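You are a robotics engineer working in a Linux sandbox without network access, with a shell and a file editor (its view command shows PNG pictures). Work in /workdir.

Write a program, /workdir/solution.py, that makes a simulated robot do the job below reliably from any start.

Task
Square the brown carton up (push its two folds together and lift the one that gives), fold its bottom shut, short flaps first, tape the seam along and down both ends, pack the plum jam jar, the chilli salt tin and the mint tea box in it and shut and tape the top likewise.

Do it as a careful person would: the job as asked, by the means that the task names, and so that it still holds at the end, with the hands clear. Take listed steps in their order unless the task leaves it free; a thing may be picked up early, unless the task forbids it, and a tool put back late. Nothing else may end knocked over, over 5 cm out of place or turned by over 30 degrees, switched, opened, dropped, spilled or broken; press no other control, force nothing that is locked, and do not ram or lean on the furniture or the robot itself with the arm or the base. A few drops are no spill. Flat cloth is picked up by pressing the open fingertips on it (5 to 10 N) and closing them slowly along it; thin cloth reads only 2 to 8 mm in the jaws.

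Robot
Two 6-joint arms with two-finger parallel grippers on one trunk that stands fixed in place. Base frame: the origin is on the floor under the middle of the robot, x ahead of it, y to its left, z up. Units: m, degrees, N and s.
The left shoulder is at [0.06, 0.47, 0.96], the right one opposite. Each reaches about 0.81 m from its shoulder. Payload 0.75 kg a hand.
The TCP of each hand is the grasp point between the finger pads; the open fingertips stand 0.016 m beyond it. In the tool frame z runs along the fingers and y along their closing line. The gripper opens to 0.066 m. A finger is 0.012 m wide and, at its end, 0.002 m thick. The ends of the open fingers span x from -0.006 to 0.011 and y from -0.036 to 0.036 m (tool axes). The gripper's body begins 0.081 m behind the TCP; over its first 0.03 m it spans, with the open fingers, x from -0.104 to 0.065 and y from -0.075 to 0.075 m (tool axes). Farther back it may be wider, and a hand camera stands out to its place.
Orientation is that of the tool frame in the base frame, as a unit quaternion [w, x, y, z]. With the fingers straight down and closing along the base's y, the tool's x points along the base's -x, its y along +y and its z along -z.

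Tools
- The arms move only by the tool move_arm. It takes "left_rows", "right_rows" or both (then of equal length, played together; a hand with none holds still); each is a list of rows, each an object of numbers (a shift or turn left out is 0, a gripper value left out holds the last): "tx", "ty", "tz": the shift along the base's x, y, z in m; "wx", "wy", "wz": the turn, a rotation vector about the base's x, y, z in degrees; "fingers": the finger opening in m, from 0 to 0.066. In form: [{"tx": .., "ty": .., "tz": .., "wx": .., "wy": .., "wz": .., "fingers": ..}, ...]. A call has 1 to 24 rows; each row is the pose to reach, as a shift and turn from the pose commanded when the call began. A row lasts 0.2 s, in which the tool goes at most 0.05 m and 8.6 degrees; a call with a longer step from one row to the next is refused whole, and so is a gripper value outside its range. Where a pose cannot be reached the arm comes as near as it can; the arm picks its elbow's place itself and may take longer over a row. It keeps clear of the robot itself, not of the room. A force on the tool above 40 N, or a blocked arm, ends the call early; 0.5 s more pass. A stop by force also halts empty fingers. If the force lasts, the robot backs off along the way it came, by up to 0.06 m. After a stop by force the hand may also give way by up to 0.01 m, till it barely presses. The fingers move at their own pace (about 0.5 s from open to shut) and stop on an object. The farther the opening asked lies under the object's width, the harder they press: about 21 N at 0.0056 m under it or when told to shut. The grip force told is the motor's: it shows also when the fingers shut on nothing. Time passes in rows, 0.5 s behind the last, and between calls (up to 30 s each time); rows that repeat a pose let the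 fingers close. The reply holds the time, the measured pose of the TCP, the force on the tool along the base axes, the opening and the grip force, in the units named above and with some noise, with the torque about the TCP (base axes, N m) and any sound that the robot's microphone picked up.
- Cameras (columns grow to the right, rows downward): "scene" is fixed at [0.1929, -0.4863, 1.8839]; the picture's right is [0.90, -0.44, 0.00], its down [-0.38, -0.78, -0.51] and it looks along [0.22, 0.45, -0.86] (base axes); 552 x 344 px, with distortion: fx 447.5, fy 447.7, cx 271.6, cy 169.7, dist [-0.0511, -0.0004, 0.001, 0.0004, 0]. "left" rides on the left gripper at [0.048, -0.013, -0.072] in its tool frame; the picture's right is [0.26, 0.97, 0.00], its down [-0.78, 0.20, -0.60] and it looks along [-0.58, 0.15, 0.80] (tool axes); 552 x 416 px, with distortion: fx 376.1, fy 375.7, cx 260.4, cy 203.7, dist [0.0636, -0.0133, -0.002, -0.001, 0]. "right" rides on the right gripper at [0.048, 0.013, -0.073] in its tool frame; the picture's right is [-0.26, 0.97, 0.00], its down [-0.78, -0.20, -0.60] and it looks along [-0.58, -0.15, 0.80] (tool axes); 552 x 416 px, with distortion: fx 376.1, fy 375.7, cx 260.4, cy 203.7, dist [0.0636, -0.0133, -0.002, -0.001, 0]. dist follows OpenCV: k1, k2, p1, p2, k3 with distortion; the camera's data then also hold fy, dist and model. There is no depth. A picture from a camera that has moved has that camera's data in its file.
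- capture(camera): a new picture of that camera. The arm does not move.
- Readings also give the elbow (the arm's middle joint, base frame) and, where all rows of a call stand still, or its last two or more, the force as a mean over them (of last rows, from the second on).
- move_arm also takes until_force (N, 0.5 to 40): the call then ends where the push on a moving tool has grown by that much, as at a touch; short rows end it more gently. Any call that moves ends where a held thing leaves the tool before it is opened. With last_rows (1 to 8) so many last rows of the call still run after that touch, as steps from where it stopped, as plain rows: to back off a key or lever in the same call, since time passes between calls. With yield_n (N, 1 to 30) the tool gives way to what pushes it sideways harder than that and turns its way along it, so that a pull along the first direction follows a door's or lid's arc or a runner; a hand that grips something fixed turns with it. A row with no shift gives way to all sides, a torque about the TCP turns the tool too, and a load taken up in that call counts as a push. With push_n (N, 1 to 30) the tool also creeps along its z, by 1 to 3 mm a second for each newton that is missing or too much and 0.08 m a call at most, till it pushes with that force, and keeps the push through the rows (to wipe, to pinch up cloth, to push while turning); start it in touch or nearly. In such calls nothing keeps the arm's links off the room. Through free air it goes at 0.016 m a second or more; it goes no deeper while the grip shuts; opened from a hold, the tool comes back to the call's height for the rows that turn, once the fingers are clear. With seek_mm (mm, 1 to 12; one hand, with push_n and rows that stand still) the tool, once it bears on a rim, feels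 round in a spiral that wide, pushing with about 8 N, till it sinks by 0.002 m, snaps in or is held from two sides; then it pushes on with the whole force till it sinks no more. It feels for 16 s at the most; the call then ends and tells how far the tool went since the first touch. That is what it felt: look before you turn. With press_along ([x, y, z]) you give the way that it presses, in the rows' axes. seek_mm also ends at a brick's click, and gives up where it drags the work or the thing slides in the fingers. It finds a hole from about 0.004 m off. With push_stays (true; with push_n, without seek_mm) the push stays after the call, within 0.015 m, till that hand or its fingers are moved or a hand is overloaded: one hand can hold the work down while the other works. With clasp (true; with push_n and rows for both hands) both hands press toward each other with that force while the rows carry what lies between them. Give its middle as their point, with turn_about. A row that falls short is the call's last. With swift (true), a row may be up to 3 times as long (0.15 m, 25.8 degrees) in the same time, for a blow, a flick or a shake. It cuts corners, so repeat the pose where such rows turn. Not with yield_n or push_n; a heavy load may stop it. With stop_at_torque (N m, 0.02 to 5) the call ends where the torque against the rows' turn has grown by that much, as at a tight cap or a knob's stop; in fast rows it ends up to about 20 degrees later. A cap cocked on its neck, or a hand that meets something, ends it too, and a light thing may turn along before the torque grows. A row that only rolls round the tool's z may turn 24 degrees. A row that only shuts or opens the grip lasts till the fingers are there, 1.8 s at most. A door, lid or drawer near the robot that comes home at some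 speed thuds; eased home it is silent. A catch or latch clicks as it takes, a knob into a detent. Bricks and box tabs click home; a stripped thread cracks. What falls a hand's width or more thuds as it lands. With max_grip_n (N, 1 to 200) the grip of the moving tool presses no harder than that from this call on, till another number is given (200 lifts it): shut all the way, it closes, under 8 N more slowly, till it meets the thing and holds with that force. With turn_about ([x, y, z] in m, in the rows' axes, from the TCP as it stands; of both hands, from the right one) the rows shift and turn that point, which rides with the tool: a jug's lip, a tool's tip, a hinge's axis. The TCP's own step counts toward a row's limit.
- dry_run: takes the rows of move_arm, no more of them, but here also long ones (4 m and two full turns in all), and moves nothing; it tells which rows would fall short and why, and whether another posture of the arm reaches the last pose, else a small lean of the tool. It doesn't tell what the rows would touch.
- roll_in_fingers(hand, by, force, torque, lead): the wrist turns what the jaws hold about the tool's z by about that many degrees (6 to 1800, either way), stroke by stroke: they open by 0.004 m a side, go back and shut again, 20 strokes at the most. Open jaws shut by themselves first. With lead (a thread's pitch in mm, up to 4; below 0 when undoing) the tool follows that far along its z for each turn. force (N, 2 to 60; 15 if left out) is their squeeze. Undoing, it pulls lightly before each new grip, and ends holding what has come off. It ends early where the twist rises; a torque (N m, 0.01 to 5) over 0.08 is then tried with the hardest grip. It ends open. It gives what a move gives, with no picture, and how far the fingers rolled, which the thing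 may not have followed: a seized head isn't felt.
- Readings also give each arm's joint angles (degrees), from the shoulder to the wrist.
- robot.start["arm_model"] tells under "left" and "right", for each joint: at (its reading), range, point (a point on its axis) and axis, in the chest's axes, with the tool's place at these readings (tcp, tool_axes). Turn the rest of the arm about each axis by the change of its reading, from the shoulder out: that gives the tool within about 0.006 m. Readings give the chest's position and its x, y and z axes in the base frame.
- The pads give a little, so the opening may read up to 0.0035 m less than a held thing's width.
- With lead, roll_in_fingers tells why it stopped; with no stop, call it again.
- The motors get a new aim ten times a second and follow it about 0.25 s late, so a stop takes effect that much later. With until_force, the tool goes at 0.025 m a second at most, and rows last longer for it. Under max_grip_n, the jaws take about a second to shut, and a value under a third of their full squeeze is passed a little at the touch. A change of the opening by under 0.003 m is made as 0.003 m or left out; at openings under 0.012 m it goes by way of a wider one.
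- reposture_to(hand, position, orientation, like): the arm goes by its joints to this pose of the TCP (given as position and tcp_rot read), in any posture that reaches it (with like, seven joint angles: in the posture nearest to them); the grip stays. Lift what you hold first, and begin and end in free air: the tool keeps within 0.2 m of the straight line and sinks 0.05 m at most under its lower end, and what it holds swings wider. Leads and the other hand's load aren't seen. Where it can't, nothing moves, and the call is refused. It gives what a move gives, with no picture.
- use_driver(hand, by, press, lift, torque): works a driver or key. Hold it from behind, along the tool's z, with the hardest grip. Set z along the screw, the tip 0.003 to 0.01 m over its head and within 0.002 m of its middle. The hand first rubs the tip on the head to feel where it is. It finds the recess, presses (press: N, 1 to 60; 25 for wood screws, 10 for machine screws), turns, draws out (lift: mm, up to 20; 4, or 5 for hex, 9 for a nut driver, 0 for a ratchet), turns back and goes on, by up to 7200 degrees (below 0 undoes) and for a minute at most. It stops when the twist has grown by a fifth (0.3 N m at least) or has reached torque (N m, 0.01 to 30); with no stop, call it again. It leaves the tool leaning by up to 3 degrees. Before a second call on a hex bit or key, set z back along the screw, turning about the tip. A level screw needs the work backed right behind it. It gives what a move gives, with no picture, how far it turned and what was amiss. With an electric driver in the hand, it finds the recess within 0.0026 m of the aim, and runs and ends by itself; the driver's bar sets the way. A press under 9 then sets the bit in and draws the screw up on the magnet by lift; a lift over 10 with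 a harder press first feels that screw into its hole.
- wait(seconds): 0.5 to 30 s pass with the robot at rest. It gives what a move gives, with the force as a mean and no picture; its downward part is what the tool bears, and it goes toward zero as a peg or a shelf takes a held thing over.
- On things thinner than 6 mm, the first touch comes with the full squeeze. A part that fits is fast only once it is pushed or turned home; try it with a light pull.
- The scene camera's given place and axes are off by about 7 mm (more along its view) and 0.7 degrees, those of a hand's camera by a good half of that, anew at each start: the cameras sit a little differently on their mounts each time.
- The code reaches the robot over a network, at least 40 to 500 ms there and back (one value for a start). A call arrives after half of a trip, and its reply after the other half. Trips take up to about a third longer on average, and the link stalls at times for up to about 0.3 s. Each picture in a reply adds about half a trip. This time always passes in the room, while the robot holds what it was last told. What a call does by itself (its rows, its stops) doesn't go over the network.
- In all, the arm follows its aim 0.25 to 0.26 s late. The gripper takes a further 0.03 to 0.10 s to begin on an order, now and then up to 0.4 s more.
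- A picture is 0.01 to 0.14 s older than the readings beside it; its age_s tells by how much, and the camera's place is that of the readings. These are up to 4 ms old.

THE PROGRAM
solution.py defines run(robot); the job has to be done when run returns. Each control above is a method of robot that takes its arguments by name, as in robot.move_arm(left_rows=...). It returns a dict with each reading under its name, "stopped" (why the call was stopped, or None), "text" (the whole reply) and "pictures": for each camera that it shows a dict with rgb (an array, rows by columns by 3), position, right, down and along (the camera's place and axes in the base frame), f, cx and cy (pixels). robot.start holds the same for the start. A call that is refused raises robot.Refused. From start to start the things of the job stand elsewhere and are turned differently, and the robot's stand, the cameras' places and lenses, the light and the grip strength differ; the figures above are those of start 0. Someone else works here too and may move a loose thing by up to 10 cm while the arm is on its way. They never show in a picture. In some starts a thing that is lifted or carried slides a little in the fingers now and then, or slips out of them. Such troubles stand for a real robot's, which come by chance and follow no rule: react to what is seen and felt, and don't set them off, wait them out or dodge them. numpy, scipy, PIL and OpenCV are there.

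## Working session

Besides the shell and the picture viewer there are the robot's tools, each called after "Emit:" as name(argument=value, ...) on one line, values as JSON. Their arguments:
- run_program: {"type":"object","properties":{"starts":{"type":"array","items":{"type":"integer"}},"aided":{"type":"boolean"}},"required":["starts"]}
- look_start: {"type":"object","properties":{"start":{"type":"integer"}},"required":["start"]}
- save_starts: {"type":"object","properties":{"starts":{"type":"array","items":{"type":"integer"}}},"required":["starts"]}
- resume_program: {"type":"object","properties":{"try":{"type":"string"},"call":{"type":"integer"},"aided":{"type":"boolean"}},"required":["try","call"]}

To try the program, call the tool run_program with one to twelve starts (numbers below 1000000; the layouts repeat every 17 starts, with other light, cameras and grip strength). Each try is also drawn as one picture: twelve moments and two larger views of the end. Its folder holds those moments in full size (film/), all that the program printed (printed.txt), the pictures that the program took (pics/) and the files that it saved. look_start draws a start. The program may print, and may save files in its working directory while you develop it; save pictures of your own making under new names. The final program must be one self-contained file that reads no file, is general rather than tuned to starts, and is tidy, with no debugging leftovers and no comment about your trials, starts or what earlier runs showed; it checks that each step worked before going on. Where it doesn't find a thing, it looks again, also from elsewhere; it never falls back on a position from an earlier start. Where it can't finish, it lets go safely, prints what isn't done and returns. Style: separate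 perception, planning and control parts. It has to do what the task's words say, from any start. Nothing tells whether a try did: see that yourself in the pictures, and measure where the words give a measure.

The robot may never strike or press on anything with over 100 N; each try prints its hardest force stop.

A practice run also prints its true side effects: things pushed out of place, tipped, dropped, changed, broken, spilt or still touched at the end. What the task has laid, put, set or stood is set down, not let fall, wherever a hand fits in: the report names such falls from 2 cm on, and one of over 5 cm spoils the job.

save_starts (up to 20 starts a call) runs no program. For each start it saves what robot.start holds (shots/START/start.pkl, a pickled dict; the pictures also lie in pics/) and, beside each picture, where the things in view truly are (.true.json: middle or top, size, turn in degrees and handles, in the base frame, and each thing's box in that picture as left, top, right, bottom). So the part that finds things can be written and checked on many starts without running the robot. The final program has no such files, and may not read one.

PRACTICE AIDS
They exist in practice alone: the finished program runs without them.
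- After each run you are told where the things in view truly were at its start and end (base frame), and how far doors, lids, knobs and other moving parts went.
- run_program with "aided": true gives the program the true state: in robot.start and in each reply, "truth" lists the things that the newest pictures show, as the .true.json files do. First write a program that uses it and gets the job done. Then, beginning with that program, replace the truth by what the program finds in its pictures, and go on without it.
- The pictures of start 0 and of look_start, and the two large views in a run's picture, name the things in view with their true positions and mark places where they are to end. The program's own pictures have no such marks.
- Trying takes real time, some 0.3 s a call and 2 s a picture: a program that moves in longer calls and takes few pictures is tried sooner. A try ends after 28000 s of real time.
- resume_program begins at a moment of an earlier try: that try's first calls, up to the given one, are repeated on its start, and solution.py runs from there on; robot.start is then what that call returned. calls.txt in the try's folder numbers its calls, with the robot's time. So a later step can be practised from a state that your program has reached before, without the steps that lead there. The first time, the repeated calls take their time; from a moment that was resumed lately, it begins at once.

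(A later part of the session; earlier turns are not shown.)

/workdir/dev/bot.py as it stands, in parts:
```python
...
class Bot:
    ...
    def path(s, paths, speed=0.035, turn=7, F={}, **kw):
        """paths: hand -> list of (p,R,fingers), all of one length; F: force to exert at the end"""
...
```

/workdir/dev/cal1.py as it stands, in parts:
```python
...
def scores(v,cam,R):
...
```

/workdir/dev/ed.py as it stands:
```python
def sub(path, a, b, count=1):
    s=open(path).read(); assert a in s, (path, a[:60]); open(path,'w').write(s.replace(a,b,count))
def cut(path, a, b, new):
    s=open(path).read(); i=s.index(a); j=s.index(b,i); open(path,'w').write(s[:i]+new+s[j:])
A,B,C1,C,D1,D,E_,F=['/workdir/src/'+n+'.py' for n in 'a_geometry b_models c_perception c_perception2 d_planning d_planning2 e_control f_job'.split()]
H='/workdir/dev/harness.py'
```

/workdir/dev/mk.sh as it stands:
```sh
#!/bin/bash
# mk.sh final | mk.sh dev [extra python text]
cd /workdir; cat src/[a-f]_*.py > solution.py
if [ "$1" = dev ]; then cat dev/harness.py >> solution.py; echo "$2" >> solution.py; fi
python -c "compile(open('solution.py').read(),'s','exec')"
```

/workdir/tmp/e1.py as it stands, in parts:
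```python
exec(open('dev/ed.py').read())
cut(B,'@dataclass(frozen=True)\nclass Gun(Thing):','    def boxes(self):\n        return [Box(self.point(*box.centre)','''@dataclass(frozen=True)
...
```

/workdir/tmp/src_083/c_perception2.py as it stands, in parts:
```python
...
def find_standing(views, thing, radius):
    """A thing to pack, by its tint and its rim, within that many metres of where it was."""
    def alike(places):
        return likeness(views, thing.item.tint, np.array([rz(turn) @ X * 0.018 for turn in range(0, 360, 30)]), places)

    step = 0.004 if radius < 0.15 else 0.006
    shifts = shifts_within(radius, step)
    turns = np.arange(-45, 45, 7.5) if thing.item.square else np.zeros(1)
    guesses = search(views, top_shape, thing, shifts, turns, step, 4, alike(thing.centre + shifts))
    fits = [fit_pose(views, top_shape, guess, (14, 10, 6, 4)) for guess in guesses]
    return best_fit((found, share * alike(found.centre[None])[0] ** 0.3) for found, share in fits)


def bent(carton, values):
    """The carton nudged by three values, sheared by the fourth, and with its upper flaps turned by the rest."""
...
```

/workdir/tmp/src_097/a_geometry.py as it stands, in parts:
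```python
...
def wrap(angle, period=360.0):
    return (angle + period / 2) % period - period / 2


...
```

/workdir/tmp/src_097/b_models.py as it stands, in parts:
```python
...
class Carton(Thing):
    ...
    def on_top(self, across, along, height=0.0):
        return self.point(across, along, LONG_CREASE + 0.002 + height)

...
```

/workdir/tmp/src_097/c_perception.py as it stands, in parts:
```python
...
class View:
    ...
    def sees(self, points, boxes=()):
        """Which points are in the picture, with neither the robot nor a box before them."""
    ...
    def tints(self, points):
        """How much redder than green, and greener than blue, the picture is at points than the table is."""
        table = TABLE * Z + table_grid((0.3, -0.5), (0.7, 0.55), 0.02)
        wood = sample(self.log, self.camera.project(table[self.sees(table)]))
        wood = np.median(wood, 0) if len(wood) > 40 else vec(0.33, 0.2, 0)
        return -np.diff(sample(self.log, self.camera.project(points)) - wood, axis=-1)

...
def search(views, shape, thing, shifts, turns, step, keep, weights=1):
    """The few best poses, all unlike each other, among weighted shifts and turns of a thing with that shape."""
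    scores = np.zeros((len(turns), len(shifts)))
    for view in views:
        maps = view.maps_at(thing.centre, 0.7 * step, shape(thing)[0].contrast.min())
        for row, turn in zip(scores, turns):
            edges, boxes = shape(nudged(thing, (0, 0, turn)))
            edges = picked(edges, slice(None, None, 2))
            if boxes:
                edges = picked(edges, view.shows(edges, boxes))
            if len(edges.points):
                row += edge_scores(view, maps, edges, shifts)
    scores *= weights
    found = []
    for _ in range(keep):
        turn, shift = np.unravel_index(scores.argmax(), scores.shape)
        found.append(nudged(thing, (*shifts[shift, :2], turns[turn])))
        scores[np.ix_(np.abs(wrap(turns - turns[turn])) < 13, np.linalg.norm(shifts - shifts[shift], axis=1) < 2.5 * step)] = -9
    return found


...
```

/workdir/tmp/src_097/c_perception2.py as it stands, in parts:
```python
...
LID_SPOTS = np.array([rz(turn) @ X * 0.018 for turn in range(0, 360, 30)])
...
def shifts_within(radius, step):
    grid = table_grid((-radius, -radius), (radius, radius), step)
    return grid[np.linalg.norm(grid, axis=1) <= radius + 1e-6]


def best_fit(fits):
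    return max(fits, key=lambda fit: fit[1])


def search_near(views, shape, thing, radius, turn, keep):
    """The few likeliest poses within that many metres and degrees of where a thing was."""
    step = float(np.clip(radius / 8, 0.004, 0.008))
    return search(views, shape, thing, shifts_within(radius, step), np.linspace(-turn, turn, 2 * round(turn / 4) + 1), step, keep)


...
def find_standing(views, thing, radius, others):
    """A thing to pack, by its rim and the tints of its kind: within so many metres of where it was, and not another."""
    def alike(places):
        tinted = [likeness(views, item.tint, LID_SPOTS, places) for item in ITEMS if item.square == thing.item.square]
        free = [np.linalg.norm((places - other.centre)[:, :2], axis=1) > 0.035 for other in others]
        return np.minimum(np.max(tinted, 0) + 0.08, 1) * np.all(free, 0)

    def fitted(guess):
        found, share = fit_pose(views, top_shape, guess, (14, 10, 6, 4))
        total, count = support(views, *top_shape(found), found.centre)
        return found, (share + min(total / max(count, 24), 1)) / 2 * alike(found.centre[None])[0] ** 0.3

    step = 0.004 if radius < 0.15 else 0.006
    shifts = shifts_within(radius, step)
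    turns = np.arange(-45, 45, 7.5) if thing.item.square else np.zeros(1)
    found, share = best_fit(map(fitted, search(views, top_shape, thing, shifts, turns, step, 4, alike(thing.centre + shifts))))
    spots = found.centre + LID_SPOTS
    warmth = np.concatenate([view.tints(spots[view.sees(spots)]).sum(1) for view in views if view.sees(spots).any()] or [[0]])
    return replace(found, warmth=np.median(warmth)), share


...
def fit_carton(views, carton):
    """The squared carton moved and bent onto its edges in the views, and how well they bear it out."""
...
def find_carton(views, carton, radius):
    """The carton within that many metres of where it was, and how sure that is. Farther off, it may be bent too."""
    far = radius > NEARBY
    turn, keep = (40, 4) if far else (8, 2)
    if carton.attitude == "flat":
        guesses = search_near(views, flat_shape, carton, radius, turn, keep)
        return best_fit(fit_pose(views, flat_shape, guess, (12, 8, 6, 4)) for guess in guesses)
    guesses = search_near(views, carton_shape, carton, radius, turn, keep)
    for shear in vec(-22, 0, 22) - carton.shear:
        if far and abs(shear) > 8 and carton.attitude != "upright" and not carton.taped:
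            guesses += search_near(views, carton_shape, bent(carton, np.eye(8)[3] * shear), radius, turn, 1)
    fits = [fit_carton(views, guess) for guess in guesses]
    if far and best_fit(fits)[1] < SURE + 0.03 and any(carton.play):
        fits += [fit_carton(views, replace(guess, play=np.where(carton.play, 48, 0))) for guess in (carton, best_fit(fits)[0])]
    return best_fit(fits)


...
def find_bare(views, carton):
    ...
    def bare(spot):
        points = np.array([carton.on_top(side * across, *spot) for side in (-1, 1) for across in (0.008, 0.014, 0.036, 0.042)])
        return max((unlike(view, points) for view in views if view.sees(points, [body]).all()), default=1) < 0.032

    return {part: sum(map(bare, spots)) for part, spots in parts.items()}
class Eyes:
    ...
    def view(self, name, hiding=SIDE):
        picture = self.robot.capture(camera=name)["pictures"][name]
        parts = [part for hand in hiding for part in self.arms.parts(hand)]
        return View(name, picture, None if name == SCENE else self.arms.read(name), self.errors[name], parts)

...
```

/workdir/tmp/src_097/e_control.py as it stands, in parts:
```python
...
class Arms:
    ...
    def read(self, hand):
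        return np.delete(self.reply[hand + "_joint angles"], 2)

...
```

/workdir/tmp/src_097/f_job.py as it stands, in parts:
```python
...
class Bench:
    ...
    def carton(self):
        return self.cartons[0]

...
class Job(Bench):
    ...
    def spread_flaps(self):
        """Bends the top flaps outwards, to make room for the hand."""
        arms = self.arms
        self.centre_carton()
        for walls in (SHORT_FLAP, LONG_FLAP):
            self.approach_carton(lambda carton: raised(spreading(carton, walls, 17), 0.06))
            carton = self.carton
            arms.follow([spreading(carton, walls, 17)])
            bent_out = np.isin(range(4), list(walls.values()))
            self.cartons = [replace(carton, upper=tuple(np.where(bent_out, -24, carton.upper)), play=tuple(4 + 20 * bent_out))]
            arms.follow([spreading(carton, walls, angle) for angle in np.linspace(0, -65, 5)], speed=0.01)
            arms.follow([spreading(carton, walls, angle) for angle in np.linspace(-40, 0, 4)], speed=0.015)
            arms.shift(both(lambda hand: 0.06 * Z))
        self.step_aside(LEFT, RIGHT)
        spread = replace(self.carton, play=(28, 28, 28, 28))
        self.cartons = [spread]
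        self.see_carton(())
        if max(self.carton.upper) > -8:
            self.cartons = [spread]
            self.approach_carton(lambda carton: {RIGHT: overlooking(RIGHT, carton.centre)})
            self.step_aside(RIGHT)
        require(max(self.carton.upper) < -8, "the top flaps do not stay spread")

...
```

```bash
cd /workdir; cat > tmp/e2.py <<'EOF'
exec(open('dev/ed.py').read())
sub(C1,"""        scores[np.ix_(np.abs(wrap(turns - turns[turn])) < 13, np.linalg.norm(shifts - shifts[shift], axis=1) < 2.5 * step)] = -9
""","""        beside = np.linalg.norm(shifts - shifts[shift], axis=1) < 2.5 * step
        scores[np.ix_(np.abs(wrap(turns - turns[turn])) < 13, beside)] = -9
""")
sub(C,"""    return search(views, shape, thing, shifts_within(radius, step), np.linspace(-turn, turn, 2 * round(turn / 4) + 1), step, keep)
""","""    turns = np.linspace(-turn, turn, 2 * round(turn / 4) + 1)
    return search(views, shape, thing, shifts_within(radius, step), turns, step, keep)
""")
sub(C,"""    found, share = best_fit(map(fitted, search(views, top_shape, thing, shifts, turns, step, 4, alike(thing.centre + shifts))))
    spots = found.centre + LID_SPOTS
    warmth = np.concatenate([view.tints(spots[view.sees(spots)]).sum(1) for view in views if view.sees(spots).any()] or [[0]])
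    return replace(found, warmth=np.median(warmth)), share
""","""    guesses = search(views, top_shape, thing, shifts, turns, step, 4, alike(thing.centre + shifts))
    found, share = best_fit(map(fitted, guesses))
    spots = found.centre + LID_SPOTS
    warmth = [view.tints(spots[view.sees(spots)]).sum(1) for view in views if view.sees(spots).any()]
    return replace(found, warmth=np.median(np.concatenate(warmth or [[0]]))), share
""")
sub(C,"""        fits += [fit_carton(views, replace(guess, play=np.where(carton.play, 48, 0))) for guess in (carton, best_fit(fits)[0])]
""","""        loose = np.where(carton.play, 48, 0)
        fits += [fit_carton(views, replace(guess, play=loose)) for guess in (carton, best_fit(fits)[0])]
""")
sub(C,"""        points = np.array([carton.on_top(side * across, *spot) for side in (-1, 1) for across in (0.008, 0.014, 0.036, 0.042)])
""","""        points = np.array([carton.on_top(side * across, *spot)
                           for side in (-1, 1) for across in (0.008, 0.014, 0.036, 0.042)])
""")
sub(F,"""            self.cartons = [replace(carton, upper=tuple(np.where(bent_out, -24, carton.upper)), play=tuple(4 + 20 * bent_out))]
""","""            upper = tuple(np.where(bent_out, -24, carton.upper))
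            self.cartons = [replace(carton, upper=upper, play=tuple(4 + 20 * bent_out))]
""")
EOF
python tmp/e2.py; awk 'length>125 {print FILENAME": "FNR": "length}' src/*.py; dev/mk.sh dev ""; (time OMP_NUM_THREADS=1 timeout 500 python dev/m1.py 9 2) 2>&1 | tail -8
```

```text
9 t [4, 63, 91, 232, 271, 304, 324, 345, 366, 516, 516, 520] calls 268 cpu 14 {'take_gun/t:cartonr': -1, 'grip_handle:gunl': -1, 'take_gun:cartonr': -1, 'take_gun:backl': 6, 'lay:hands': 2, 'tape_near_end:hands': 5, 'tape_seam:hands': 9, 'put_gun/t:cartonr': -2, 'put_gun:cartonr': -2, 'release_handle:gunl': 10, 'turn_over:jointl': 10, 'set_down:cartonr': -2, 'shut_top:hands': 11, 'put_gun:backl': 7}
2 t [5, 65, 93, 232, 272, 304, 324, 348, 370, 520, 520, 525] calls 269 cpu 14 {'lay_out:jointr': 8, 'feel_table:thingsr': 8, 'take_gun/t:cartonr': -1, 'grip_handle:gunl': -2, 'take_gun:cartonr': -1, 'lay:hands': 2, 'tape_near_end:hands': 5, 'tape_seam:hands': 9, 'put_gun/t:cartonr': -2, 'put_gun:cartonr': -2, 'release_handle:gunl': 10, 'turn_over:jointl': 10, 'set_down:cartonr': -2, 'shut_top:hands': 11}

real	0m28.284s
user	0m28.149s
sys	0m0.055s
```

```bash
cd /workdir; dev/mk.sh final; wc -l solution.py; cp -r src tmp/src_098; cp solution.py tmp/final_098.py; grep -nE "open\(|pickle|truth|import " solution.py
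```

```text
2560 solution.py
6:from collections import namedtuple
7:from contextlib import suppress
8:from dataclasses import dataclass, replace
9:from functools import cache
10:from itertools import permutations, product
12:import cv2
13:import numpy as np
14:from scipy.spatial import cKDTree
15:from scipy.spatial.transform import Rotation
363:def sprung_open(carton):
2335:            self.cartons = [self.carton] * self.carton.taped + [sprung_open(self.carton)]
```

Emit:
run_program(starts=[300,301,302,303,304,305,306,307,308,309,310,311])

```text
start 300: the program ran to its end; ended at 967 s after 482 calls; force stops 0; side effects: none; picture: runs/098_start300/film.png
truly, at the start (base frame, m): brown carton middle [0.471, 0.203, 0.742], turned -92.0 degrees; plum jam jar middle [0.646, -0.296, 0.775], turned 81.0 degrees; brown carton inside top [0.429, 0.205, 0.818], turned -92.0 degrees; chilli salt tin middle [0.557, -0.282, 0.77], turned 81.0 degrees; mint tea box middle [0.468, -0.268, 0.777], turned 81.0 degrees; brown carton front bottom flap middle [0.385, 0.206, 0.742], turned to 0.0 degrees (shut 90.0, open 0.0); brown carton left bottom flap middle [0.39, 0.236, 0.748], turned to 0.0 degrees (shut 90.0, open 0.0); brown carton back bottom flap middle [0.38, 0.056, 0.751], turned to 0.0 degrees (shut 90.0, open 0.0); brown carton right bottom flap middle [0.383, 0.026, 0.744], turned to -0.0 degrees (shut 90.0, open 0.0); brown carton left wall middle [0.472, 0.233, 0.748], turned to 2.0 degrees (shut 90.0, open 0.0); brown carton back wall middle [0.466, 0.053, 0.751], turned to 178.0 degrees (shut 90.0, open 0.0); brown carton left top flap middle [0.555, 0.23, 0.748], turned to 0.0 degrees (shut 90.0, open 0.0); brown carton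 front top flap middle [0.558, 0.2, 0.742], turned to 0.0 degrees (shut 90.0, open 0.0); brown carton back top flap middle [0.553, 0.05, 0.751], turned to 0.0 degrees (shut 90.0, open 0.0); brown carton right top flap middle [0.548, 0.02, 0.744], turned to -0.0 degrees (shut 90.0, open 0.0); pantry tray middle [0.557, -0.282, 0.746], turned 81.0 degrees
truly, at the end (base frame, m): brown carton middle [0.455, -0.036, 0.79], turned -132.0 degrees; tea towel middle [0.534, -0.501, 0.752], its own corners [[0.391, -0.362, 0.741], [0.41, -0.605, 0.741], [0.662, -0.628, 0.741], [0.659, -0.395, 0.741]], 48% lying open
truly, parts that move: brown carton front bottom flap turns from 90 (shut) to 0 (open) degrees: 0 at the start, 0 to 90.4 on the way, 90 at the end; brown carton left bottom flap turns from 90 (shut) to 0 (open) degrees: 0 at the start, -0.7 to 154.8 on the way, 89.7 at the end; brown carton back bottom flap turns from 90 (shut) to 0 (open) degrees: 0 at the start, 0 to 90.3 on the way, 90 at the end; brown carton right bottom flap turns from 90 (shut) to 0 (open) degrees: -0 at the start, -0 to 154.4 on the way, 89.7 at the end; brown carton left wall turns from 90 (shut) to 0 (open) degrees: 2 at the start, 2 to 135 on the way, 87.4 at the end; brown carton back wall turns from 90 (shut) to 0 (open) degrees: 178 at the start, 45 to 178 on the way, 92.6 at the end; brown carton left top flap turns from 90 (shut) to 0 (open) degrees: 0 at the start, -52.2 to 111.8 on the way, 90 at the end; brown carton front top flap turns from 90 (shut) to 0 (open) degrees: 0 at the start, -45.9 to 89.8 on the way, 89.5 at the end
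The job is done.

start 301: the program ran to its end; ended at 842 s after 479 calls; force stops 0; side effects: none; picture: runs/098_start301/film.png
truly, at the start (base frame, m): brown carton middle [0.457, 0.08, 0.742], turned -90.0 degrees; plum jam jar middle [0.616, -0.231, 0.775], turned 102.0 degrees; brown carton inside top [0.415, 0.08, 0.818], turned -90.0 degrees; chilli salt tin middle [0.528, -0.25, 0.77], turned 102.0 degrees; mint tea box middle [0.439, -0.268, 0.777], turned 102.0 degrees; brown carton left bottom flap middle [0.374, 0.11, 0.748], turned to 0.0 degrees (shut 90.0, open 0.0); brown carton front bottom flap middle [0.37, 0.08, 0.742], turned to 0.0 degrees (shut 90.0, open 0.0); brown carton left wall middle [0.457, 0.11, 0.748], turned to 2.0 degrees (shut 90.0, open 0.0); brown carton back bottom flap middle [0.37, -0.07, 0.751], turned to 0.0 degrees (shut 90.0, open 0.0); brown carton left top flap middle [0.539, 0.11, 0.748], turned to 0.0 degrees (shut 90.0, open 0.0); brown carton front top flap middle [0.543, 0.08, 0.742], turned to 0.0 degrees (shut 90.0, open 0.0); brown carton back wall middle [0.457, -0.07, 0.751], turned to 178.0 degrees (shut 90.0, open 0.0); brown carton back top flap middle [0.543, -0.07, 0.751], turned to 0.0 degrees (shut 90.0, open 0.0); pantry tray middle [0.528, -0.25, 0.746], turned 102.0 degrees
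truly, at the end (base frame, m): brown carton middle [0.449, -0.029, 0.79], turned -130.0 degrees
truly, parts that move: brown carton left bottom flap turns from 90 (shut) to 0 (open) degrees: 0 at the start, -1.2 to 155.7 on the way, 89.7 at the end; brown carton front bottom flap turns from 90 (shut) to 0 (open) degrees: 0 at the start, 0 to 90.5 on the way, 90 at the end; brown carton left wall turns from 90 (shut) to 0 (open) degrees: 2 at the start, 2 to 135 on the way, 87.4 at the end; brown carton back bottom flap turns from 90 (shut) to 0 (open) degrees: 0 at the start, 0 to 90.4 on the way, 90 at the end; brown carton left top flap turns from 90 (shut) to 0 (open) degrees: 0 at the start, -57.2 to 109.1 on the way, 90 at the end; brown carton front top flap turns from 90 (shut) to 0 (open) degrees: 0 at the start, -49.8 to 90.1 on the way, 89.9 at the end; brown carton back wall turns from 90 (shut) to 0 (open) degrees: 178 at the start, 45 to 178 on the way, 92.6 at the end; brown carton back top flap turns from 90 (shut) to 0 (open) degrees: 0 at the start, -47.1 to 90.3 on the way, 90.3 at the end
The job is done.

start 302: the program ran to its end; ended at 757 s after 466 calls; force stops 0; side effects: none; picture: runs/098_start302/film.png
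truly, at the start (base frame, m): brown carton middle [0.419, 0.06, 0.742], turned -113.0 degrees; plum jam jar middle [0.592, -0.313, 0.775], turned 86.0 degrees; brown carton inside top [0.38, 0.076, 0.818], turned -113.0 degrees; chilli salt tin middle [0.502, -0.307, 0.77], turned 86.0 degrees; mint tea box middle [0.412, -0.301, 0.777], turned 86.0 degrees; brown carton left bottom flap middle [0.355, 0.12, 0.748], turned to 0.0 degrees (shut 90.0, open 0.0); brown carton front bottom flap middle [0.34, 0.094, 0.742], turned to 0.0 degrees (shut 90.0, open 0.0); brown carton right top flap middle [0.424, -0.138, 0.744], turned to -0.0 degrees (shut 90.0, open 0.0); brown carton back bottom flap middle [0.281, -0.044, 0.751], turned to 0.0 degrees (shut 90.0, open 0.0); brown carton back top flap middle [0.439, -0.112, 0.751], turned to 0.0 degrees (shut 90.0, open 0.0); brown carton back wall middle [0.36, -0.078, 0.751], turned to 178.0 degrees (shut 90.0, open 0.0); brown carton left wall middle [0.431, 0.087, 0.748], turned to 2.0 degrees (shut 90.0, open 0.0); pantry tray middle [0.502, -0.307, 0.746], turned 86.0 degrees; brown carton left top flap middle [0.507, 0.055, 0.748], turned to 0.0 degrees (shut 90.0, open 0.0); brown carton front top flap middle [0.498, 0.025, 0.742], turned to 0.0 degrees (shut 90.0, open 0.0)
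truly, at the end (base frame, m): brown carton middle [0.451, -0.036, 0.79], turned -132.0 degrees; tea towel middle [0.534, -0.551, 0.752], its own corners [[0.391, -0.412, 0.741], [0.41, -0.655, 0.741], [0.662, -0.678, 0.741], [0.659, -0.445, 0.741]], 48% lying open
truly, parts that move: brown carton left bottom flap turns from 90 (shut) to 0 (open) degrees: 0 at the start, -1.1 to 152.4 on the way, 89.7 at the end; brown carton front bottom flap turns from 90 (shut) to 0 (open) degrees: 0 at the start, 0 to 90.4 on the way, 90 at the end; brown carton right top flap turns from 90 (shut) to 0 (open) degrees: -0 at the start, -50.3 to 105.2 on the way, 90 at the end; brown carton back bottom flap turns from 90 (shut) to 0 (open) degrees: 0 at the start, 0 to 90 on the way, 90 at the end; brown carton back top flap turns from 90 (shut) to 0 (open) degrees: 0 at the start, -46.7 to 90.3 on the way, 90.3 at the end; brown carton back wall turns from 90 (shut) to 0 (open) degrees: 178 at the start, 45 to 178 on the way, 92.6 at the end; brown carton left wall turns from 90 (shut) to 0 (open) degrees: 2 at the start, 2 to 135 on the way, 87.4 at the end; brown carton left top flap turns from 90 (shut) to 0 (open) degrees: 0 at the start, -53.1 to 110 on the way, 90 at the end
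The job is done.

start 303: the program ran to its end; ended at 928 s after 473 calls; force stops 0; side effects: none; picture: runs/098_start303/film.png
truly, at the start (base frame, m): brown carton middle [0.445, 0.096, 0.742], turned -83.0 degrees; plum jam jar middle [0.391, -0.254, 0.775], turned -90.0 degrees; brown carton inside top [0.403, 0.091, 0.818], turned -83.0 degrees; chilli salt tin middle [0.481, -0.255, 0.77], turned -90.0 degrees; mint tea box middle [0.571, -0.255, 0.777], turned -90.0 degrees; brown carton back bottom flap middle [0.379, -0.064, 0.751], turned to 0.0 degrees (shut 90.0, open 0.0); brown carton left bottom flap middle [0.359, 0.115, 0.748], turned to 0.0 degrees (shut 90.0, open 0.0); brown carton front bottom flap middle [0.359, 0.085, 0.742], turned to 0.0 degrees (shut 90.0, open 0.0); brown carton back wall middle [0.464, -0.052, 0.751], turned to 178.0 degrees (shut 90.0, open 0.0); brown carton left wall middle [0.441, 0.126, 0.748], turned to 2.0 degrees (shut 90.0, open 0.0); pantry tray middle [0.481, -0.255, 0.746], turned -90.0 degrees; brown carton left top flap middle [0.523, 0.137, 0.748], turned to 0.0 degrees (shut 90.0, open 0.0); brown carton back top flap middle [0.55, -0.041, 0.751], turned to 0.0 degrees (shut 90.0, open 0.0); brown carton front top flap middle [0.531, 0.107, 0.742], turned to 0.0 degrees (shut 90.0, open 0.0); red tape gun middle [0.514, 0.379, 0.769], turned 12.0 degrees
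truly, at the end (base frame, m): brown carton middle [0.452, -0.029, 0.79], turned -133.0 degrees
truly, parts that move: brown carton back bottom flap turns from 90 (shut) to 0 (open) degrees: 0 at the start, 0 to 90 on the way, 90 at the end; brown carton left bottom flap turns from 90 (shut) to 0 (open) degrees: 0 at the start, -0.3 to 153.5 on the way, 89.7 at the end; brown carton front bottom flap turns from 90 (shut) to 0 (open) degrees: 0 at the start, 0 to 90.4 on the way, 90 at the end; brown carton back wall turns from 90 (shut) to 0 (open) degrees: 178 at the start, 45.3 to 178 on the way, 92.5 at the end; brown carton left wall turns from 90 (shut) to 0 (open) degrees: 2 at the start, 2 to 134.7 on the way, 87.5 at the end; brown carton left top flap turns from 90 (shut) to 0 (open) degrees: 0 at the start, -53.2 to 108.6 on the way, 90 at the end; brown carton back top flap turns from 90 (shut) to 0 (open) degrees: 0 at the start, -46.5 to 90.3 on the way, 90.3 at the end; brown carton front top flap turns from 90 (shut) to 0 (open) degrees: 0 at the start, -46.4 to 90.1 on the way, 90 at the end
The job is done.

start 304: the program ran to its end; ended at 751 s after 501 calls; force stops 0; side effects: none; picture: runs/098_start304/film.png
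truly, at the start (base frame, m): brown carton middle [0.337, 0.116, 0.742], turned -11.0 degrees; plum jam jar middle [0.612, -0.292, 0.775], turned 90.0 degrees; brown carton inside top [0.329, 0.074, 0.818], turned -11.0 degrees; chilli salt tin middle [0.522, -0.292, 0.77], turned 90.0 degrees; mint tea box middle [0.432, -0.292, 0.777], turned 90.0 degrees; brown carton left bottom flap middle [0.292, 0.04, 0.748], turned to 0.0 degrees (shut 90.0, open 0.0); brown carton left wall middle [0.308, 0.121, 0.748], turned to 2.0 degrees (shut 90.0, open 0.0); brown carton front bottom flap middle [0.321, 0.031, 0.742], turned to 0.0 degrees (shut 90.0, open 0.0); brown carton left top flap middle [0.323, 0.202, 0.748], turned to 0.0 degrees (shut 90.0, open 0.0); brown carton back wall middle [0.485, 0.088, 0.751], turned to 178.0 degrees (shut 90.0, open 0.0); brown carton back bottom flap middle [0.469, 0.004, 0.751], turned to 0.0 degrees (shut 90.0, open 0.0); brown carton front top flap middle [0.353, 0.201, 0.742], turned to 0.0 degrees (shut 90.0, open 0.0); brown carton back top flap middle [0.5, 0.173, 0.751], turned to 0.0 degrees (shut 90.0, open 0.0); red tape gun middle [0.369, 0.291, 0.769], turned -2.0 degrees; pantry tray middle [0.522, -0.292, 0.746], turned 90.0 degrees; leaflet middle [0.721, 0.009, 0.873], turned -96.0 degrees
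truly, at the end (base frame, m): brown carton middle [0.454, -0.034, 0.79], turned -132.0 degrees; tea towel middle [0.484, -0.601, 0.752], its own corners [[0.341, -0.462, 0.741], [0.36, -0.705, 0.741], [0.612, -0.728, 0.741], [0.609, -0.495, 0.741]], 48% lying open
truly, parts that move: brown carton left bottom flap turns from 90 (shut) to 0 (open) degrees: 0 at the start, -0.5 to 155.4 on the way, 89.7 at the end; brown carton left wall turns from 90 (shut) to 0 (open) degrees: 2 at the start, 2 to 135 on the way, 87.4 at the end; brown carton front bottom flap turns from 90 (shut) to 0 (open) degrees: 0 at the start, 0 to 90.4 on the way, 90 at the end; brown carton left top flap turns from 90 (shut) to 0 (open) degrees: 0 at the start, -54.1 to 108.9 on the way, 90 at the end; brown carton back wall turns from 90 (shut) to 0 (open) degrees: 178 at the start, 45 to 178 on the way, 92.6 at the end; brown carton back bottom flap turns from 90 (shut) to 0 (open) degrees: 0 at the start, 0 to 90.4 on the way, 90.1 at the end; brown carton front top flap turns from 90 (shut) to 0 (open) degrees: 0 at the start, -53 to 90 on the way, 89.9 at the end; brown carton back top flap turns from 90 (shut) to 0 (open) degrees: 0 at the start, -46.4 to 90.3 on the way, 90.3 at the end
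The job is done.

start 305: the program ran to its end; ended at 755 s after 500 calls; force stops 0; side effects: none; picture: runs/098_start305/film.png
truly, at the start (base frame, m): brown carton middle [0.414, 0.085, 0.742], turned -90.0 degrees; plum jam jar middle [0.371, -0.257, 0.775], turned -91.0 degrees; brown carton inside top [0.372, 0.085, 0.818], turned -90.0 degrees; chilli salt tin middle [0.461, -0.258, 0.77], turned -91.0 degrees; mint tea box middle [0.55, -0.259, 0.777], turned -91.0 degrees; brown carton right wall middle [0.414, -0.095, 0.744], turned to 2.0 degrees (shut 90.0, open 0.0); pantry tray middle [0.461, -0.258, 0.746], turned -91.0 degrees; brown carton back bottom flap middle [0.327, -0.064, 0.751], turned to 0.0 degrees (shut 90.0, open 0.0); brown carton back wall middle [0.414, -0.065, 0.751], turned to 178.0 degrees (shut 90.0, open 0.0); brown carton left bottom flap middle [0.332, 0.116, 0.748], turned to 0.0 degrees (shut 90.0, open 0.0); brown carton right top flap middle [0.496, -0.095, 0.744], turned to -0.0 degrees (shut 90.0, open 0.0); brown carton front bottom flap middle [0.328, 0.086, 0.742], turned to 0.0 degrees (shut 90.0, open 0.0); brown carton back top flap middle [0.5, -0.065, 0.751], turned to 0.0 degrees (shut 90.0, open 0.0); brown carton left wall middle [0.414, 0.115, 0.748], turned to 2.0 degrees (shut 90.0, open 0.0); brown carton left top flap middle [0.497, 0.115, 0.748], turned to 0.0 degrees (shut 90.0, open 0.0); brown carton front top flap middle [0.5, 0.085, 0.742], turned to 0.0 degrees (shut 90.0, open 0.0)
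truly, at the end (base frame, m): brown carton middle [0.454, -0.029, 0.79], turned -132.0 degrees
truly, parts that move: brown carton right wall turns from 90 (shut) to 0 (open) degrees: 2 at the start, 2 to 93.1 on the way, 87.4 at the end; brown carton back bottom flap turns from 90 (shut) to 0 (open) degrees: 0 at the start, 0 to 90 on the way, 90 at the end; brown carton back wall turns from 90 (shut) to 0 (open) degrees: 178 at the start, 45 to 178 on the way, 92.6 at the end; brown carton left bottom flap turns from 90 (shut) to 0 (open) degrees: 0 at the start, -0.7 to 156.1 on the way, 89.7 at the end; brown carton right top flap turns from 90 (shut) to 0 (open) degrees: -0 at the start, -50.3 to 103 on the way, 90 at the end; brown carton front bottom flap turns from 90 (shut) to 0 (open) degrees: 0 at the start, 0 to 90.4 on the way, 90 at the end; brown carton back top flap turns from 90 (shut) to 0 (open) degrees: 0 at the start, -48.7 to 90.3 on the way, 90.3 at the end; brown carton left wall turns from 90 (shut) to 0 (open) degrees: 2 at the start, 2 to 135 on the way, 87.4 at the end
The job is done.

start 306: the program ran to its end; ended at 731 s after 461 calls; force stops 0; side effects: none; picture: runs/098_start306/film.png
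truly, at the start (base frame, m): brown carton middle [0.465, 0.12, 0.742], turned -90.0 degrees; plum jam jar middle [0.482, -0.24, 0.775], turned -94.0 degrees; brown carton inside top [0.422, 0.12, 0.818], turned -90.0 degrees; chilli salt tin middle [0.572, -0.246, 0.77], turned -94.0 degrees; mint tea box middle [0.662, -0.252, 0.777], turned -94.0 degrees; brown carton left bottom flap middle [0.382, 0.15, 0.748], turned to 0.0 degrees (shut 90.0, open 0.0); brown carton front bottom flap middle [0.378, 0.12, 0.742], turned to 0.0 degrees (shut 90.0, open 0.0); brown carton back bottom flap middle [0.378, -0.03, 0.751], turned to 0.0 degrees (shut 90.0, open 0.0); brown carton left wall middle [0.465, 0.15, 0.748], turned to 2.0 degrees (shut 90.0, open 0.0); brown carton back wall middle [0.464, -0.03, 0.751], turned to 178.0 degrees (shut 90.0, open 0.0); brown carton left top flap middle [0.547, 0.15, 0.748], turned to 0.0 degrees (shut 90.0, open 0.0); brown carton back top flap middle [0.551, -0.03, 0.751], turned to 0.0 degrees (shut 90.0, open 0.0); brown carton front top flap middle [0.551, 0.12, 0.742], turned to 0.0 degrees (shut 90.0, open 0.0); pantry tray middle [0.572, -0.246, 0.746], turned -94.0 degrees; red tape gun middle [0.506, 0.4, 0.769], turned 0.0 degrees
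truly, at the end (base frame, m): brown carton middle [0.457, -0.028, 0.79], turned -131.0 degrees
truly, parts that move: brown carton left bottom flap turns from 90 (shut) to 0 (open) degrees: 0 at the start, 0 to 148.4 on the way, 89.7 at the end; brown carton front bottom flap turns from 90 (shut) to 0 (open) degrees: 0 at the start, 0 to 90.4 on the way, 90 at the end; brown carton back bottom flap turns from 90 (shut) to 0 (open) degrees: 0 at the start, 0 to 90.4 on the way, 90 at the end; brown carton left wall turns from 90 (shut) to 0 (open) degrees: 2 at the start, 2 to 135 on the way, 87.4 at the end; brown carton back wall turns from 90 (shut) to 0 (open) degrees: 178 at the start, 45 to 178 on the way, 92.6 at the end; brown carton left top flap turns from 90 (shut) to 0 (open) degrees: 0 at the start, -52.5 to 106.4 on the way, 90 at the end; brown carton back top flap turns from 90 (shut) to 0 (open) degrees: 0 at the start, -45.1 to 90.3 on the way, 90.3 at the end; brown carton front top flap turns from 90 (shut) to 0 (open) degrees: 0 at the start, -51.4 to 90 on the way, 89.9 at the end
The job is done.

start 307: the program ran to its end; ended at 877 s after 499 calls; force stops 0; side effects: none; picture: runs/098_start307/film.png
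truly, at the start (base frame, m): plum jam jar middle [0.562, -0.233, 0.775], turned 91.0 degrees; brown carton inside top [0.378, 0.125, 0.818], turned -97.0 degrees; chilli salt tin middle [0.472, -0.235, 0.77], turned 91.0 degrees; mint tea box middle [0.382, -0.237, 0.777], turned 91.0 degrees; brown carton left wall middle [0.424, 0.15, 0.748], turned to 2.0 degrees (shut 90.0, open 0.0); brown carton left bottom flap middle [0.342, 0.16, 0.748], turned to 0.0 degrees (shut 90.0, open 0.0); brown carton front bottom flap middle [0.334, 0.131, 0.742], turned to 0.0 degrees (shut 90.0, open 0.0); brown carton left top flap middle [0.506, 0.139, 0.748], turned to 0.0 degrees (shut 90.0, open 0.0); brown carton front top flap middle [0.506, 0.109, 0.742], turned to 0.0 degrees (shut 90.0, open 0.0); brown carton back wall middle [0.401, -0.029, 0.751], turned to 178.0 degrees (shut 90.0, open 0.0); brown carton back bottom flap middle [0.315, -0.018, 0.751], turned to 0.0 degrees (shut 90.0, open 0.0); brown carton back top flap middle [0.487, -0.04, 0.751], turned to 0.0 degrees (shut 90.0, open 0.0); pantry tray middle [0.472, -0.235, 0.746], turned 91.0 degrees; red tape gun middle [0.503, 0.357, 0.769], turned 12.0 degrees
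truly, at the end (base frame, m): brown carton middle [0.449, -0.035, 0.79], turned -133.0 degrees; tea towel middle [0.534, -0.501, 0.752], its own corners [[0.391, -0.362, 0.741], [0.41, -0.605, 0.741], [0.662, -0.628, 0.741], [0.659, -0.395, 0.741]], 48% lying open
truly, parts that move: brown carton left wall turns from 90 (shut) to 0 (open) degrees: 2 at the start, 2 to 135 on the way, 87.4 at the end; brown carton left bottom flap turns from 90 (shut) to 0 (open) degrees: 0 at the start, -1 to 149.2 on the way, 89.7 at the end; brown carton front bottom flap turns from 90 (shut) to 0 (open) degrees: 0 at the start, -0.1 to 90.4 on the way, 90 at the end; brown carton left top flap turns from 90 (shut) to 0 (open) degrees: 0 at the start, -54.6 to 109.6 on the way, 90 at the end; brown carton front top flap turns from 90 (shut) to 0 (open) degrees: 0 at the start, -56.7 to 89.4 on the way, 89.3 at the end; brown carton back wall turns from 90 (shut) to 0 (open) degrees: 178 at the start, 45 to 178 on the way, 92.6 at the end; brown carton back bottom flap turns from 90 (shut) to 0 (open) degrees: 0 at the start, 0 to 89.6 on the way, 89.6 at the end; brown carton back top flap turns from 90 (shut) to 0 (open) degrees: 0 at the start, -43.6 to 90.3 on the way, 90.3 at the end
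The job is done.

start 308: the program ran to its end; ended at 748 s after 484 calls; force stops 0; side effects: none; picture: runs/098_start308/film.png
truly, at the start (base frame, m): brown carton middle [0.398, 0.137, 0.742], turned -89.0 degrees; plum jam jar middle [0.282, -0.224, 0.775], turned -92.0 degrees; brown carton inside top [0.356, 0.137, 0.818], turned -89.0 degrees; chilli salt tin middle [0.372, -0.228, 0.77], turned -92.0 degrees; mint tea box middle [0.462, -0.232, 0.777], turned -92.0 degrees; brown carton left bottom flap middle [0.315, 0.166, 0.748], turned to 0.0 degrees (shut 90.0, open 0.0); brown carton front bottom flap middle [0.312, 0.136, 0.742], turned to 0.0 degrees (shut 90.0, open 0.0); brown carton left wall middle [0.398, 0.167, 0.748], turned to 2.0 degrees (shut 90.0, open 0.0); brown carton back bottom flap middle [0.315, -0.014, 0.751], turned to 0.0 degrees (shut 90.0, open 0.0); pantry tray middle [0.372, -0.228, 0.746], turned -92.0 degrees; brown carton back wall middle [0.401, -0.013, 0.751], turned to 178.0 degrees (shut 90.0, open 0.0); brown carton left top flap middle [0.48, 0.169, 0.748], turned to 0.0 degrees (shut 90.0, open 0.0); brown carton front top flap middle [0.485, 0.139, 0.742], turned to 0.0 degrees (shut 90.0, open 0.0); brown carton back top flap middle [0.487, -0.011, 0.751], turned to 0.0 degrees (shut 90.0, open 0.0); red tape gun middle [0.475, 0.412, 0.769], turned 19.0 degrees
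truly, at the end (base frame, m): brown carton middle [0.444, -0.024, 0.79], turned -130.0 degrees; tea towel middle [0.484, -0.501, 0.752], its own corners [[0.341, -0.362, 0.741], [0.36, -0.605, 0.741], [0.612, -0.628, 0.741], [0.609, -0.395, 0.741]], 48% lying open; red tape gun middle [0.479, 0.41, 0.769], turned 18.0 degrees
truly, parts that move: brown carton left bottom flap turns from 90 (shut) to 0 (open) degrees: 0 at the start, -1.6 to 155.2 on the way, 89.7 at the end; brown carton front bottom flap turns from 90 (shut) to 0 (open) degrees: 0 at the start, 0 to 90.4 on the way, 90 at the end; brown carton left wall turns from 90 (shut) to 0 (open) degrees: 2 at the start, 2 to 135 on the way, 87.4 at the end; brown carton back bottom flap turns from 90 (shut) to 0 (open) degrees: 0 at the start, 0 to 90.4 on the way, 90.2 at the end; brown carton back wall turns from 90 (shut) to 0 (open) degrees: 178 at the start, 45 to 178 on the way, 92.6 at the end; brown carton left top flap turns from 90 (shut) to 0 (open) degrees: 0 at the start, -55.2 to 107.1 on the way, 90 at the end; brown carton front top flap turns from 90 (shut) to 0 (open) degrees: 0 at the start, -57 to 89.9 on the way, 89.9 at the end; brown carton back top flap turns from 90 (shut) to 0 (open) degrees: 0 at the start, -46.9 to 90.3 on the way, 90.3 at the end
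The job is done.

start 309: the program ran to its end; ended at 762 s after 470 calls; force stops 0; side effects: none; picture: runs/098_start309/film.png
truly, at the start (base frame, m): plum jam jar middle [0.255, -0.26, 0.775], turned -90.0 degrees; brown carton inside top [0.272, 0.12, 0.818], turned -90.0 degrees; chilli salt tin middle [0.345, -0.26, 0.77], turned -90.0 degrees; mint tea box middle [0.435, -0.26, 0.777], turned -90.0 degrees; brown carton left wall middle [0.315, 0.15, 0.748], turned to 2.0 degrees (shut 90.0, open 0.0); brown carton left top flap middle [0.397, 0.15, 0.748], turned to 0.0 degrees (shut 90.0, open 0.0); brown carton front top flap middle [0.401, 0.12, 0.742], turned to 0.0 degrees (shut 90.0, open 0.0); brown carton left bottom flap middle [0.232, 0.15, 0.748], turned to 0.0 degrees (shut 90.0, open 0.0); pantry tray middle [0.345, -0.26, 0.746], turned -90.0 degrees; brown carton front bottom flap middle [0.228, 0.12, 0.742], turned to 0.0 degrees (shut 90.0, open 0.0); brown carton back wall middle [0.314, -0.03, 0.751], turned to 178.0 degrees (shut 90.0, open 0.0); brown carton back top flap middle [0.401, -0.03, 0.751], turned to 0.0 degrees (shut 90.0, open 0.0); brown carton right top flap middle [0.397, -0.06, 0.744], turned to -0.0 degrees (shut 90.0, open 0.0); brown carton back bottom flap middle [0.228, -0.03, 0.751], turned to 0.0 degrees (shut 90.0, open 0.0); red tape gun middle [0.356, 0.4, 0.769], turned 0.0 degrees; tea towel middle [0.434, -0.501, 0.752], its own corners [[0.291, -0.362, 0.741], [0.31, -0.605, 0.741], [0.562, -0.628, 0.741], [0.559, -0.395, 0.741]], 48% lying open
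truly, at the end (base frame, m): brown carton middle [0.446, -0.028, 0.79], turned -132.0 degrees; tea towel middle [0.434, -0.501, 0.752], its own corners [[0.291, -0.362, 0.741], [0.31, -0.605, 0.741], [0.562, -0.628, 0.741], [0.559, -0.395, 0.741]], 48% lying open; red tape gun middle [0.358, 0.401, 0.769], turned 0.0 degrees
truly, parts that move: brown carton left wall turns from 90 (shut) to 0 (open) degrees: 2 at the start, 2 to 134.9 on the way, 90 at the end; brown carton left top flap turns from 90 (shut) to 0 (open) degrees: 0 at the start, -56.5 to 107.3 on the way, 90 at the end; brown carton front top flap turns from 90 (shut) to 0 (open) degrees: 0 at the start, -54 to 90.3 on the way, 90.2 at the end; brown carton left bottom flap turns from 90 (shut) to 0 (open) degrees: 0 at the start, -1 to 154.7 on the way, 89.7 at the end; brown carton front bottom flap turns from 90 (shut) to 0 (open) degrees: 0 at the start, 0 to 90.5 on the way, 90 at the end; brown carton back wall turns from 90 (shut) to 0 (open) degrees: 178 at the start, 45.1 to 178 on the way, 90 at the end; brown carton back top flap turns from 90 (shut) to 0 (open) degrees: 0 at the start, -42.8 to 90.3 on the way, 90.3 at the end; brown carton right top flap turns from 90 (shut) to 0 (open) degrees: -0 at the start, -52.7 to 103 on the way, 90 at the end
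The job is done.

start 310: the program ran to its end; ended at 906 s after 492 calls; force stops 0; side effects: none; picture: runs/098_start310/film.png
truly, at the start (base frame, m): brown carton middle [0.393, 0.054, 0.742], turned -87.0 degrees; plum jam jar middle [0.55, -0.265, 0.775], turned 103.0 degrees; brown carton inside top [0.351, 0.051, 0.818], turned -87.0 degrees; chilli salt tin middle [0.463, -0.285, 0.77], turned 103.0 degrees; mint tea box middle [0.375, -0.305, 0.777], turned 103.0 degrees; brown carton left bottom flap middle [0.309, 0.079, 0.748], turned to 0.0 degrees (shut 90.0, open 0.0); brown carton left wall middle [0.391, 0.084, 0.748], turned to 2.0 degrees (shut 90.0, open 0.0); brown carton front bottom flap middle [0.306, 0.049, 0.742], turned to 0.0 degrees (shut 90.0, open 0.0); brown carton left top flap middle [0.473, 0.089, 0.748], turned to 0.0 degrees (shut 90.0, open 0.0); pantry tray middle [0.463, -0.285, 0.746], turned 103.0 degrees; brown carton front top flap middle [0.479, 0.059, 0.742], turned to 0.0 degrees (shut 90.0, open 0.0); brown carton back bottom flap middle [0.315, -0.101, 0.751], turned to 0.0 degrees (shut 90.0, open 0.0); brown carton back wall middle [0.401, -0.096, 0.751], turned to 178.0 degrees (shut 90.0, open 0.0); brown carton right wall middle [0.403, -0.126, 0.744], turned to 2.0 degrees (shut 90.0, open 0.0); brown carton right top flap middle [0.485, -0.121, 0.744], turned to -0.0 degrees (shut 90.0, open 0.0); brown carton back top flap middle [0.488, -0.091, 0.751], turned to 0.0 degrees (shut 90.0, open 0.0)
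truly, at the end (base frame, m): brown carton middle [0.457, -0.035, 0.79], turned -131.0 degrees; tea towel middle [0.534, -0.551, 0.752], its own corners [[0.391, -0.412, 0.741], [0.41, -0.655, 0.741], [0.662, -0.678, 0.741], [0.659, -0.445, 0.741]], 48% lying open
truly, parts that move: brown carton left bottom flap turns from 90 (shut) to 0 (open) degrees: 0 at the start, -0.3 to 151.2 on the way, 89.7 at the end; brown carton left wall turns from 90 (shut) to 0 (open) degrees: 2 at the start, 2 to 135 on the way, 87.4 at the end; brown carton front bottom flap turns from 90 (shut) to 0 (open) degrees: 0 at the start, 0 to 90.4 on the way, 90 at the end; brown carton left top flap turns from 90 (shut) to 0 (open) degrees: 0 at the start, -51.4 to 109.6 on the way, 90 at the end; brown carton front top flap turns from 90 (shut) to 0 (open) degrees: 0 at the start, -49.8 to 90 on the way, 89.9 at the end; brown carton back bottom flap turns from 90 (shut) to 0 (open) degrees: 0 at the start, 0 to 90 on the way, 90 at the end; brown carton back wall turns from 90 (shut) to 0 (open) degrees: 178 at the start, 45 to 178 on the way, 92.6 at the end; brown carton right wall turns from 90 (shut) to 0 (open) degrees: 2 at the start, 2 to 92.4 on the way, 87.4 at the end
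The job is done.

start 311: the program ran to its end; ended at 920 s after 495 calls; force stops 0; side effects: none; picture: runs/098_start311/film.png
truly, at the start (base frame, m): plum jam jar middle [0.368, -0.236, 0.775], turned -87.0 degrees; brown carton inside top [0.338, 0.18, 0.818], turned -99.0 degrees; chilli salt tin middle [0.458, -0.23, 0.77], turned -87.0 degrees; mint tea box middle [0.548, -0.225, 0.777], turned -87.0 degrees; brown carton back bottom flap middle [0.27, 0.039, 0.751], turned to 0.0 degrees (shut 90.0, open 0.0); brown carton back wall middle [0.355, 0.025, 0.751], turned to 178.0 degrees (shut 90.0, open 0.0); brown carton front bottom flap middle [0.294, 0.187, 0.742], turned to 0.0 degrees (shut 90.0, open 0.0); brown carton left bottom flap middle [0.303, 0.216, 0.748], turned to 0.0 degrees (shut 90.0, open 0.0); brown carton left wall middle [0.384, 0.203, 0.748], turned to 2.0 degrees (shut 90.0, open 0.0); brown carton back top flap middle [0.44, 0.011, 0.751], turned to 0.0 degrees (shut 90.0, open 0.0); brown carton left top flap middle [0.466, 0.189, 0.748], turned to 0.0 degrees (shut 90.0, open 0.0); pantry tray middle [0.458, -0.23, 0.746], turned -87.0 degrees; brown carton front top flap middle [0.464, 0.159, 0.742], turned to 0.0 degrees (shut 90.0, open 0.0)
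truly, at the end (base frame, m): brown carton middle [0.452, -0.018, 0.79], turned -129.0 degrees; red tape gun middle [0.44, 0.427, 0.769], turned 0.0 degrees
truly, parts that move: brown carton back bottom flap turns from 90 (shut) to 0 (open) degrees: 0 at the start, 0 to 90.4 on the way, 90 at the end; brown carton back wall turns from 90 (shut) to 0 (open) degrees: 178 at the start, 45 to 178 on the way, 92.4 at the end; brown carton front bottom flap turns from 90 (shut) to 0 (open) degrees: 0 at the start, 0 to 90.5 on the way, 90 at the end; brown carton left bottom flap turns from 90 (shut) to 0 (open) degrees: 0 at the start, -1.2 to 156.2 on the way, 89.7 at the end; brown carton left wall turns from 90 (shut) to 0 (open) degrees: 2 at the start, 2 to 135 on the way, 87.6 at the end; brown carton back top flap turns from 90 (shut) to 0 (open) degrees: 0 at the start, -45.7 to 90.3 on the way, 90.3 at the end; brown carton left top flap turns from 90 (shut) to 0 (open) degrees: 0 at the start, -55.7 to 109.1 on the way, 90 at the end; brown carton front top flap turns from 90 (shut) to 0 (open) degrees: 0 at the start, -53.5 to 89.7 on the way, 89.6 at the end
The job is done.
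```

```bash
cd /workdir; for d in runs/098_*; do echo "$d: $(cat $d/printed.txt | tr '\n' '|') pics $(ls $d/pics/*.png | wc -l) film $(ls $d/film | wc -l)"; done; ls runs/098_start300 runs/098_start300/film; tail -32 runs/098_start300/calls.txt | cut -c1-160; ls runs/098_start300/pics | tail -12
```

```text
runs/098_start300: The job is done.| pics 144 film 12
runs/098_start301: The job is done.| pics 139 film 12
runs/098_start302: The job is done.| pics 139 film 12
runs/098_start303: The job is done.| pics 139 film 12
runs/098_start304: The job is done.| pics 153 film 12
runs/098_start305: The job is done.| pics 146 film 12
runs/098_start306: The job is done.| pics 137 film 12
runs/098_start307: The job is done.| pics 143 film 12
runs/098_start308: The job is done.| pics 150 film 12
runs/098_start309: The job is done.| pics 141 film 12
runs/098_start310: The job is done.| pics 147 film 12
runs/098_start311: The job is done.| pics 143 film 12
runs/098_start300:
calls.txt
film
film.png
pics
printed.txt
solution.py

runs/098_start300/film:
00_0s.png
01_102s.png
02_154s.png
03_311s.png
04_471s.png
05_594s.png
06_645s.png
07_686s.png
08_726s.png
09_804s.png
10_903s.png
11_967s.png
451 906.3 s move_arm
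452 907.5 s move_arm
453 910.1 s move_arm
454 913.0 s move_arm
455 915.0 s move_arm
456 916.8 s move_arm
457 919.1 s move_arm
458 924.8 s move_arm
459 927.2 s move_arm
460 928.6 s move_arm
461 929.8 s move_arm
462 931.0 s move_arm
463 932.2 s move_arm
464 934.8 s move_arm
465 937.6 s move_arm
466 938.8 s move_arm
467 940.2 s move_arm
468 942.2 s move_arm
469 943.6 s move_arm
470 944.0 s capture
471 944.8 s capture
472 947.4 s move_arm
473 948.9 s move_arm
474 954.6 s move_arm
475 956.0 s move_arm
476 956.5 s capture
477 957.2 s capture
478 957.9 s capture
479 959.9 s capture
480 960.6 s capture
481 961.3 s capture
482 966.6 s move_arm
509_scene.json
509_scene.png
510_left.json
510_left.png
511_right.json
511_right.png
512_scene.json
512_scene.png
513_left.json
513_left.png
514_right.json
514_right.png
```

```bash
cd /workdir; cat > dev/ends.py <<'EOF'
import sys,glob,os,cv2,numpy as np
run=sys.argv[1]; rows=[]; films=[]
for d in sorted(glob.glob(f'runs/{run}_*')):
    P=sorted(glob.glob(d+'/pics/*.png'),key=lambda p:int(os.path.basename(p).split('_')[0]))
    N=[(int(os.path.basename(p).split('_')[0]),os.path.basename(p).split('_')[1][:-4]) for p in P]
    hits=[i for i in range(len(N)-5) if [n for _,n in N[i:i+6]]==['scene','left','right']*2 and N[i+5][0]-N[i][0]==5]
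    print(d,[N[i][0] for i in hits])
    ims=[]
    for i in hits:
        ims.append([cv2.resize(cv2.imread(P[i+k])[::-1,::-1],(300,226)) for k in (4,5)])
    use=[ims[-2],ims[-1]] if len(ims)>1 else [ims[-1]]*2
    row=np.hstack(use[0]+use[1]).copy(); cv2.putText(row,d[-3:],(4,20),0,.7,(0,255,255),2); rows.append(row)
    f=cv2.imread(sorted(glob.glob(d+'/film/*.png'))[-1]); f=cv2.resize(f,(400,250)); cv2.putText(f,d[-3:],(4,20),0,.7,(255,0,0),2); films.append(f)
for k in range(0,len(rows),6): cv2.imwrite(f'tmp/ends{k//6}.png',np.vstack(rows[k:k+6]))
while len(films)%3: films.append(films[0]*0)
cv2.imwrite('tmp/finals.png',np.vstack([np.hstack(films[k:k+3]) for k in range(0,len(films),3)]))
EOF
python dev/ends.py 098
```

```text
runs/098_start300 [105, 137, 252, 255, 509]
runs/098_start301 [105, 138, 251, 254, 508]
runs/098_start302 [107, 139, 254, 257, 493]
runs/098_start303 [109, 142, 261, 264, 503]
runs/098_start304 [139, 170, 287, 290, 530]
runs/098_start305 [141, 172, 291, 294, 529]
runs/098_start306 [103, 136, 252, 255, 487]
runs/098_start307 [131, 162, 288, 291, 529]
runs/098_start308 [112, 144, 257, 260, 511]
runs/098_start309 [104, 137, 251, 254, 496]
runs/098_start310 [135, 166, 281, 284, 519]
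runs/098_start311 [105, 136, 265, 268, 520]
```

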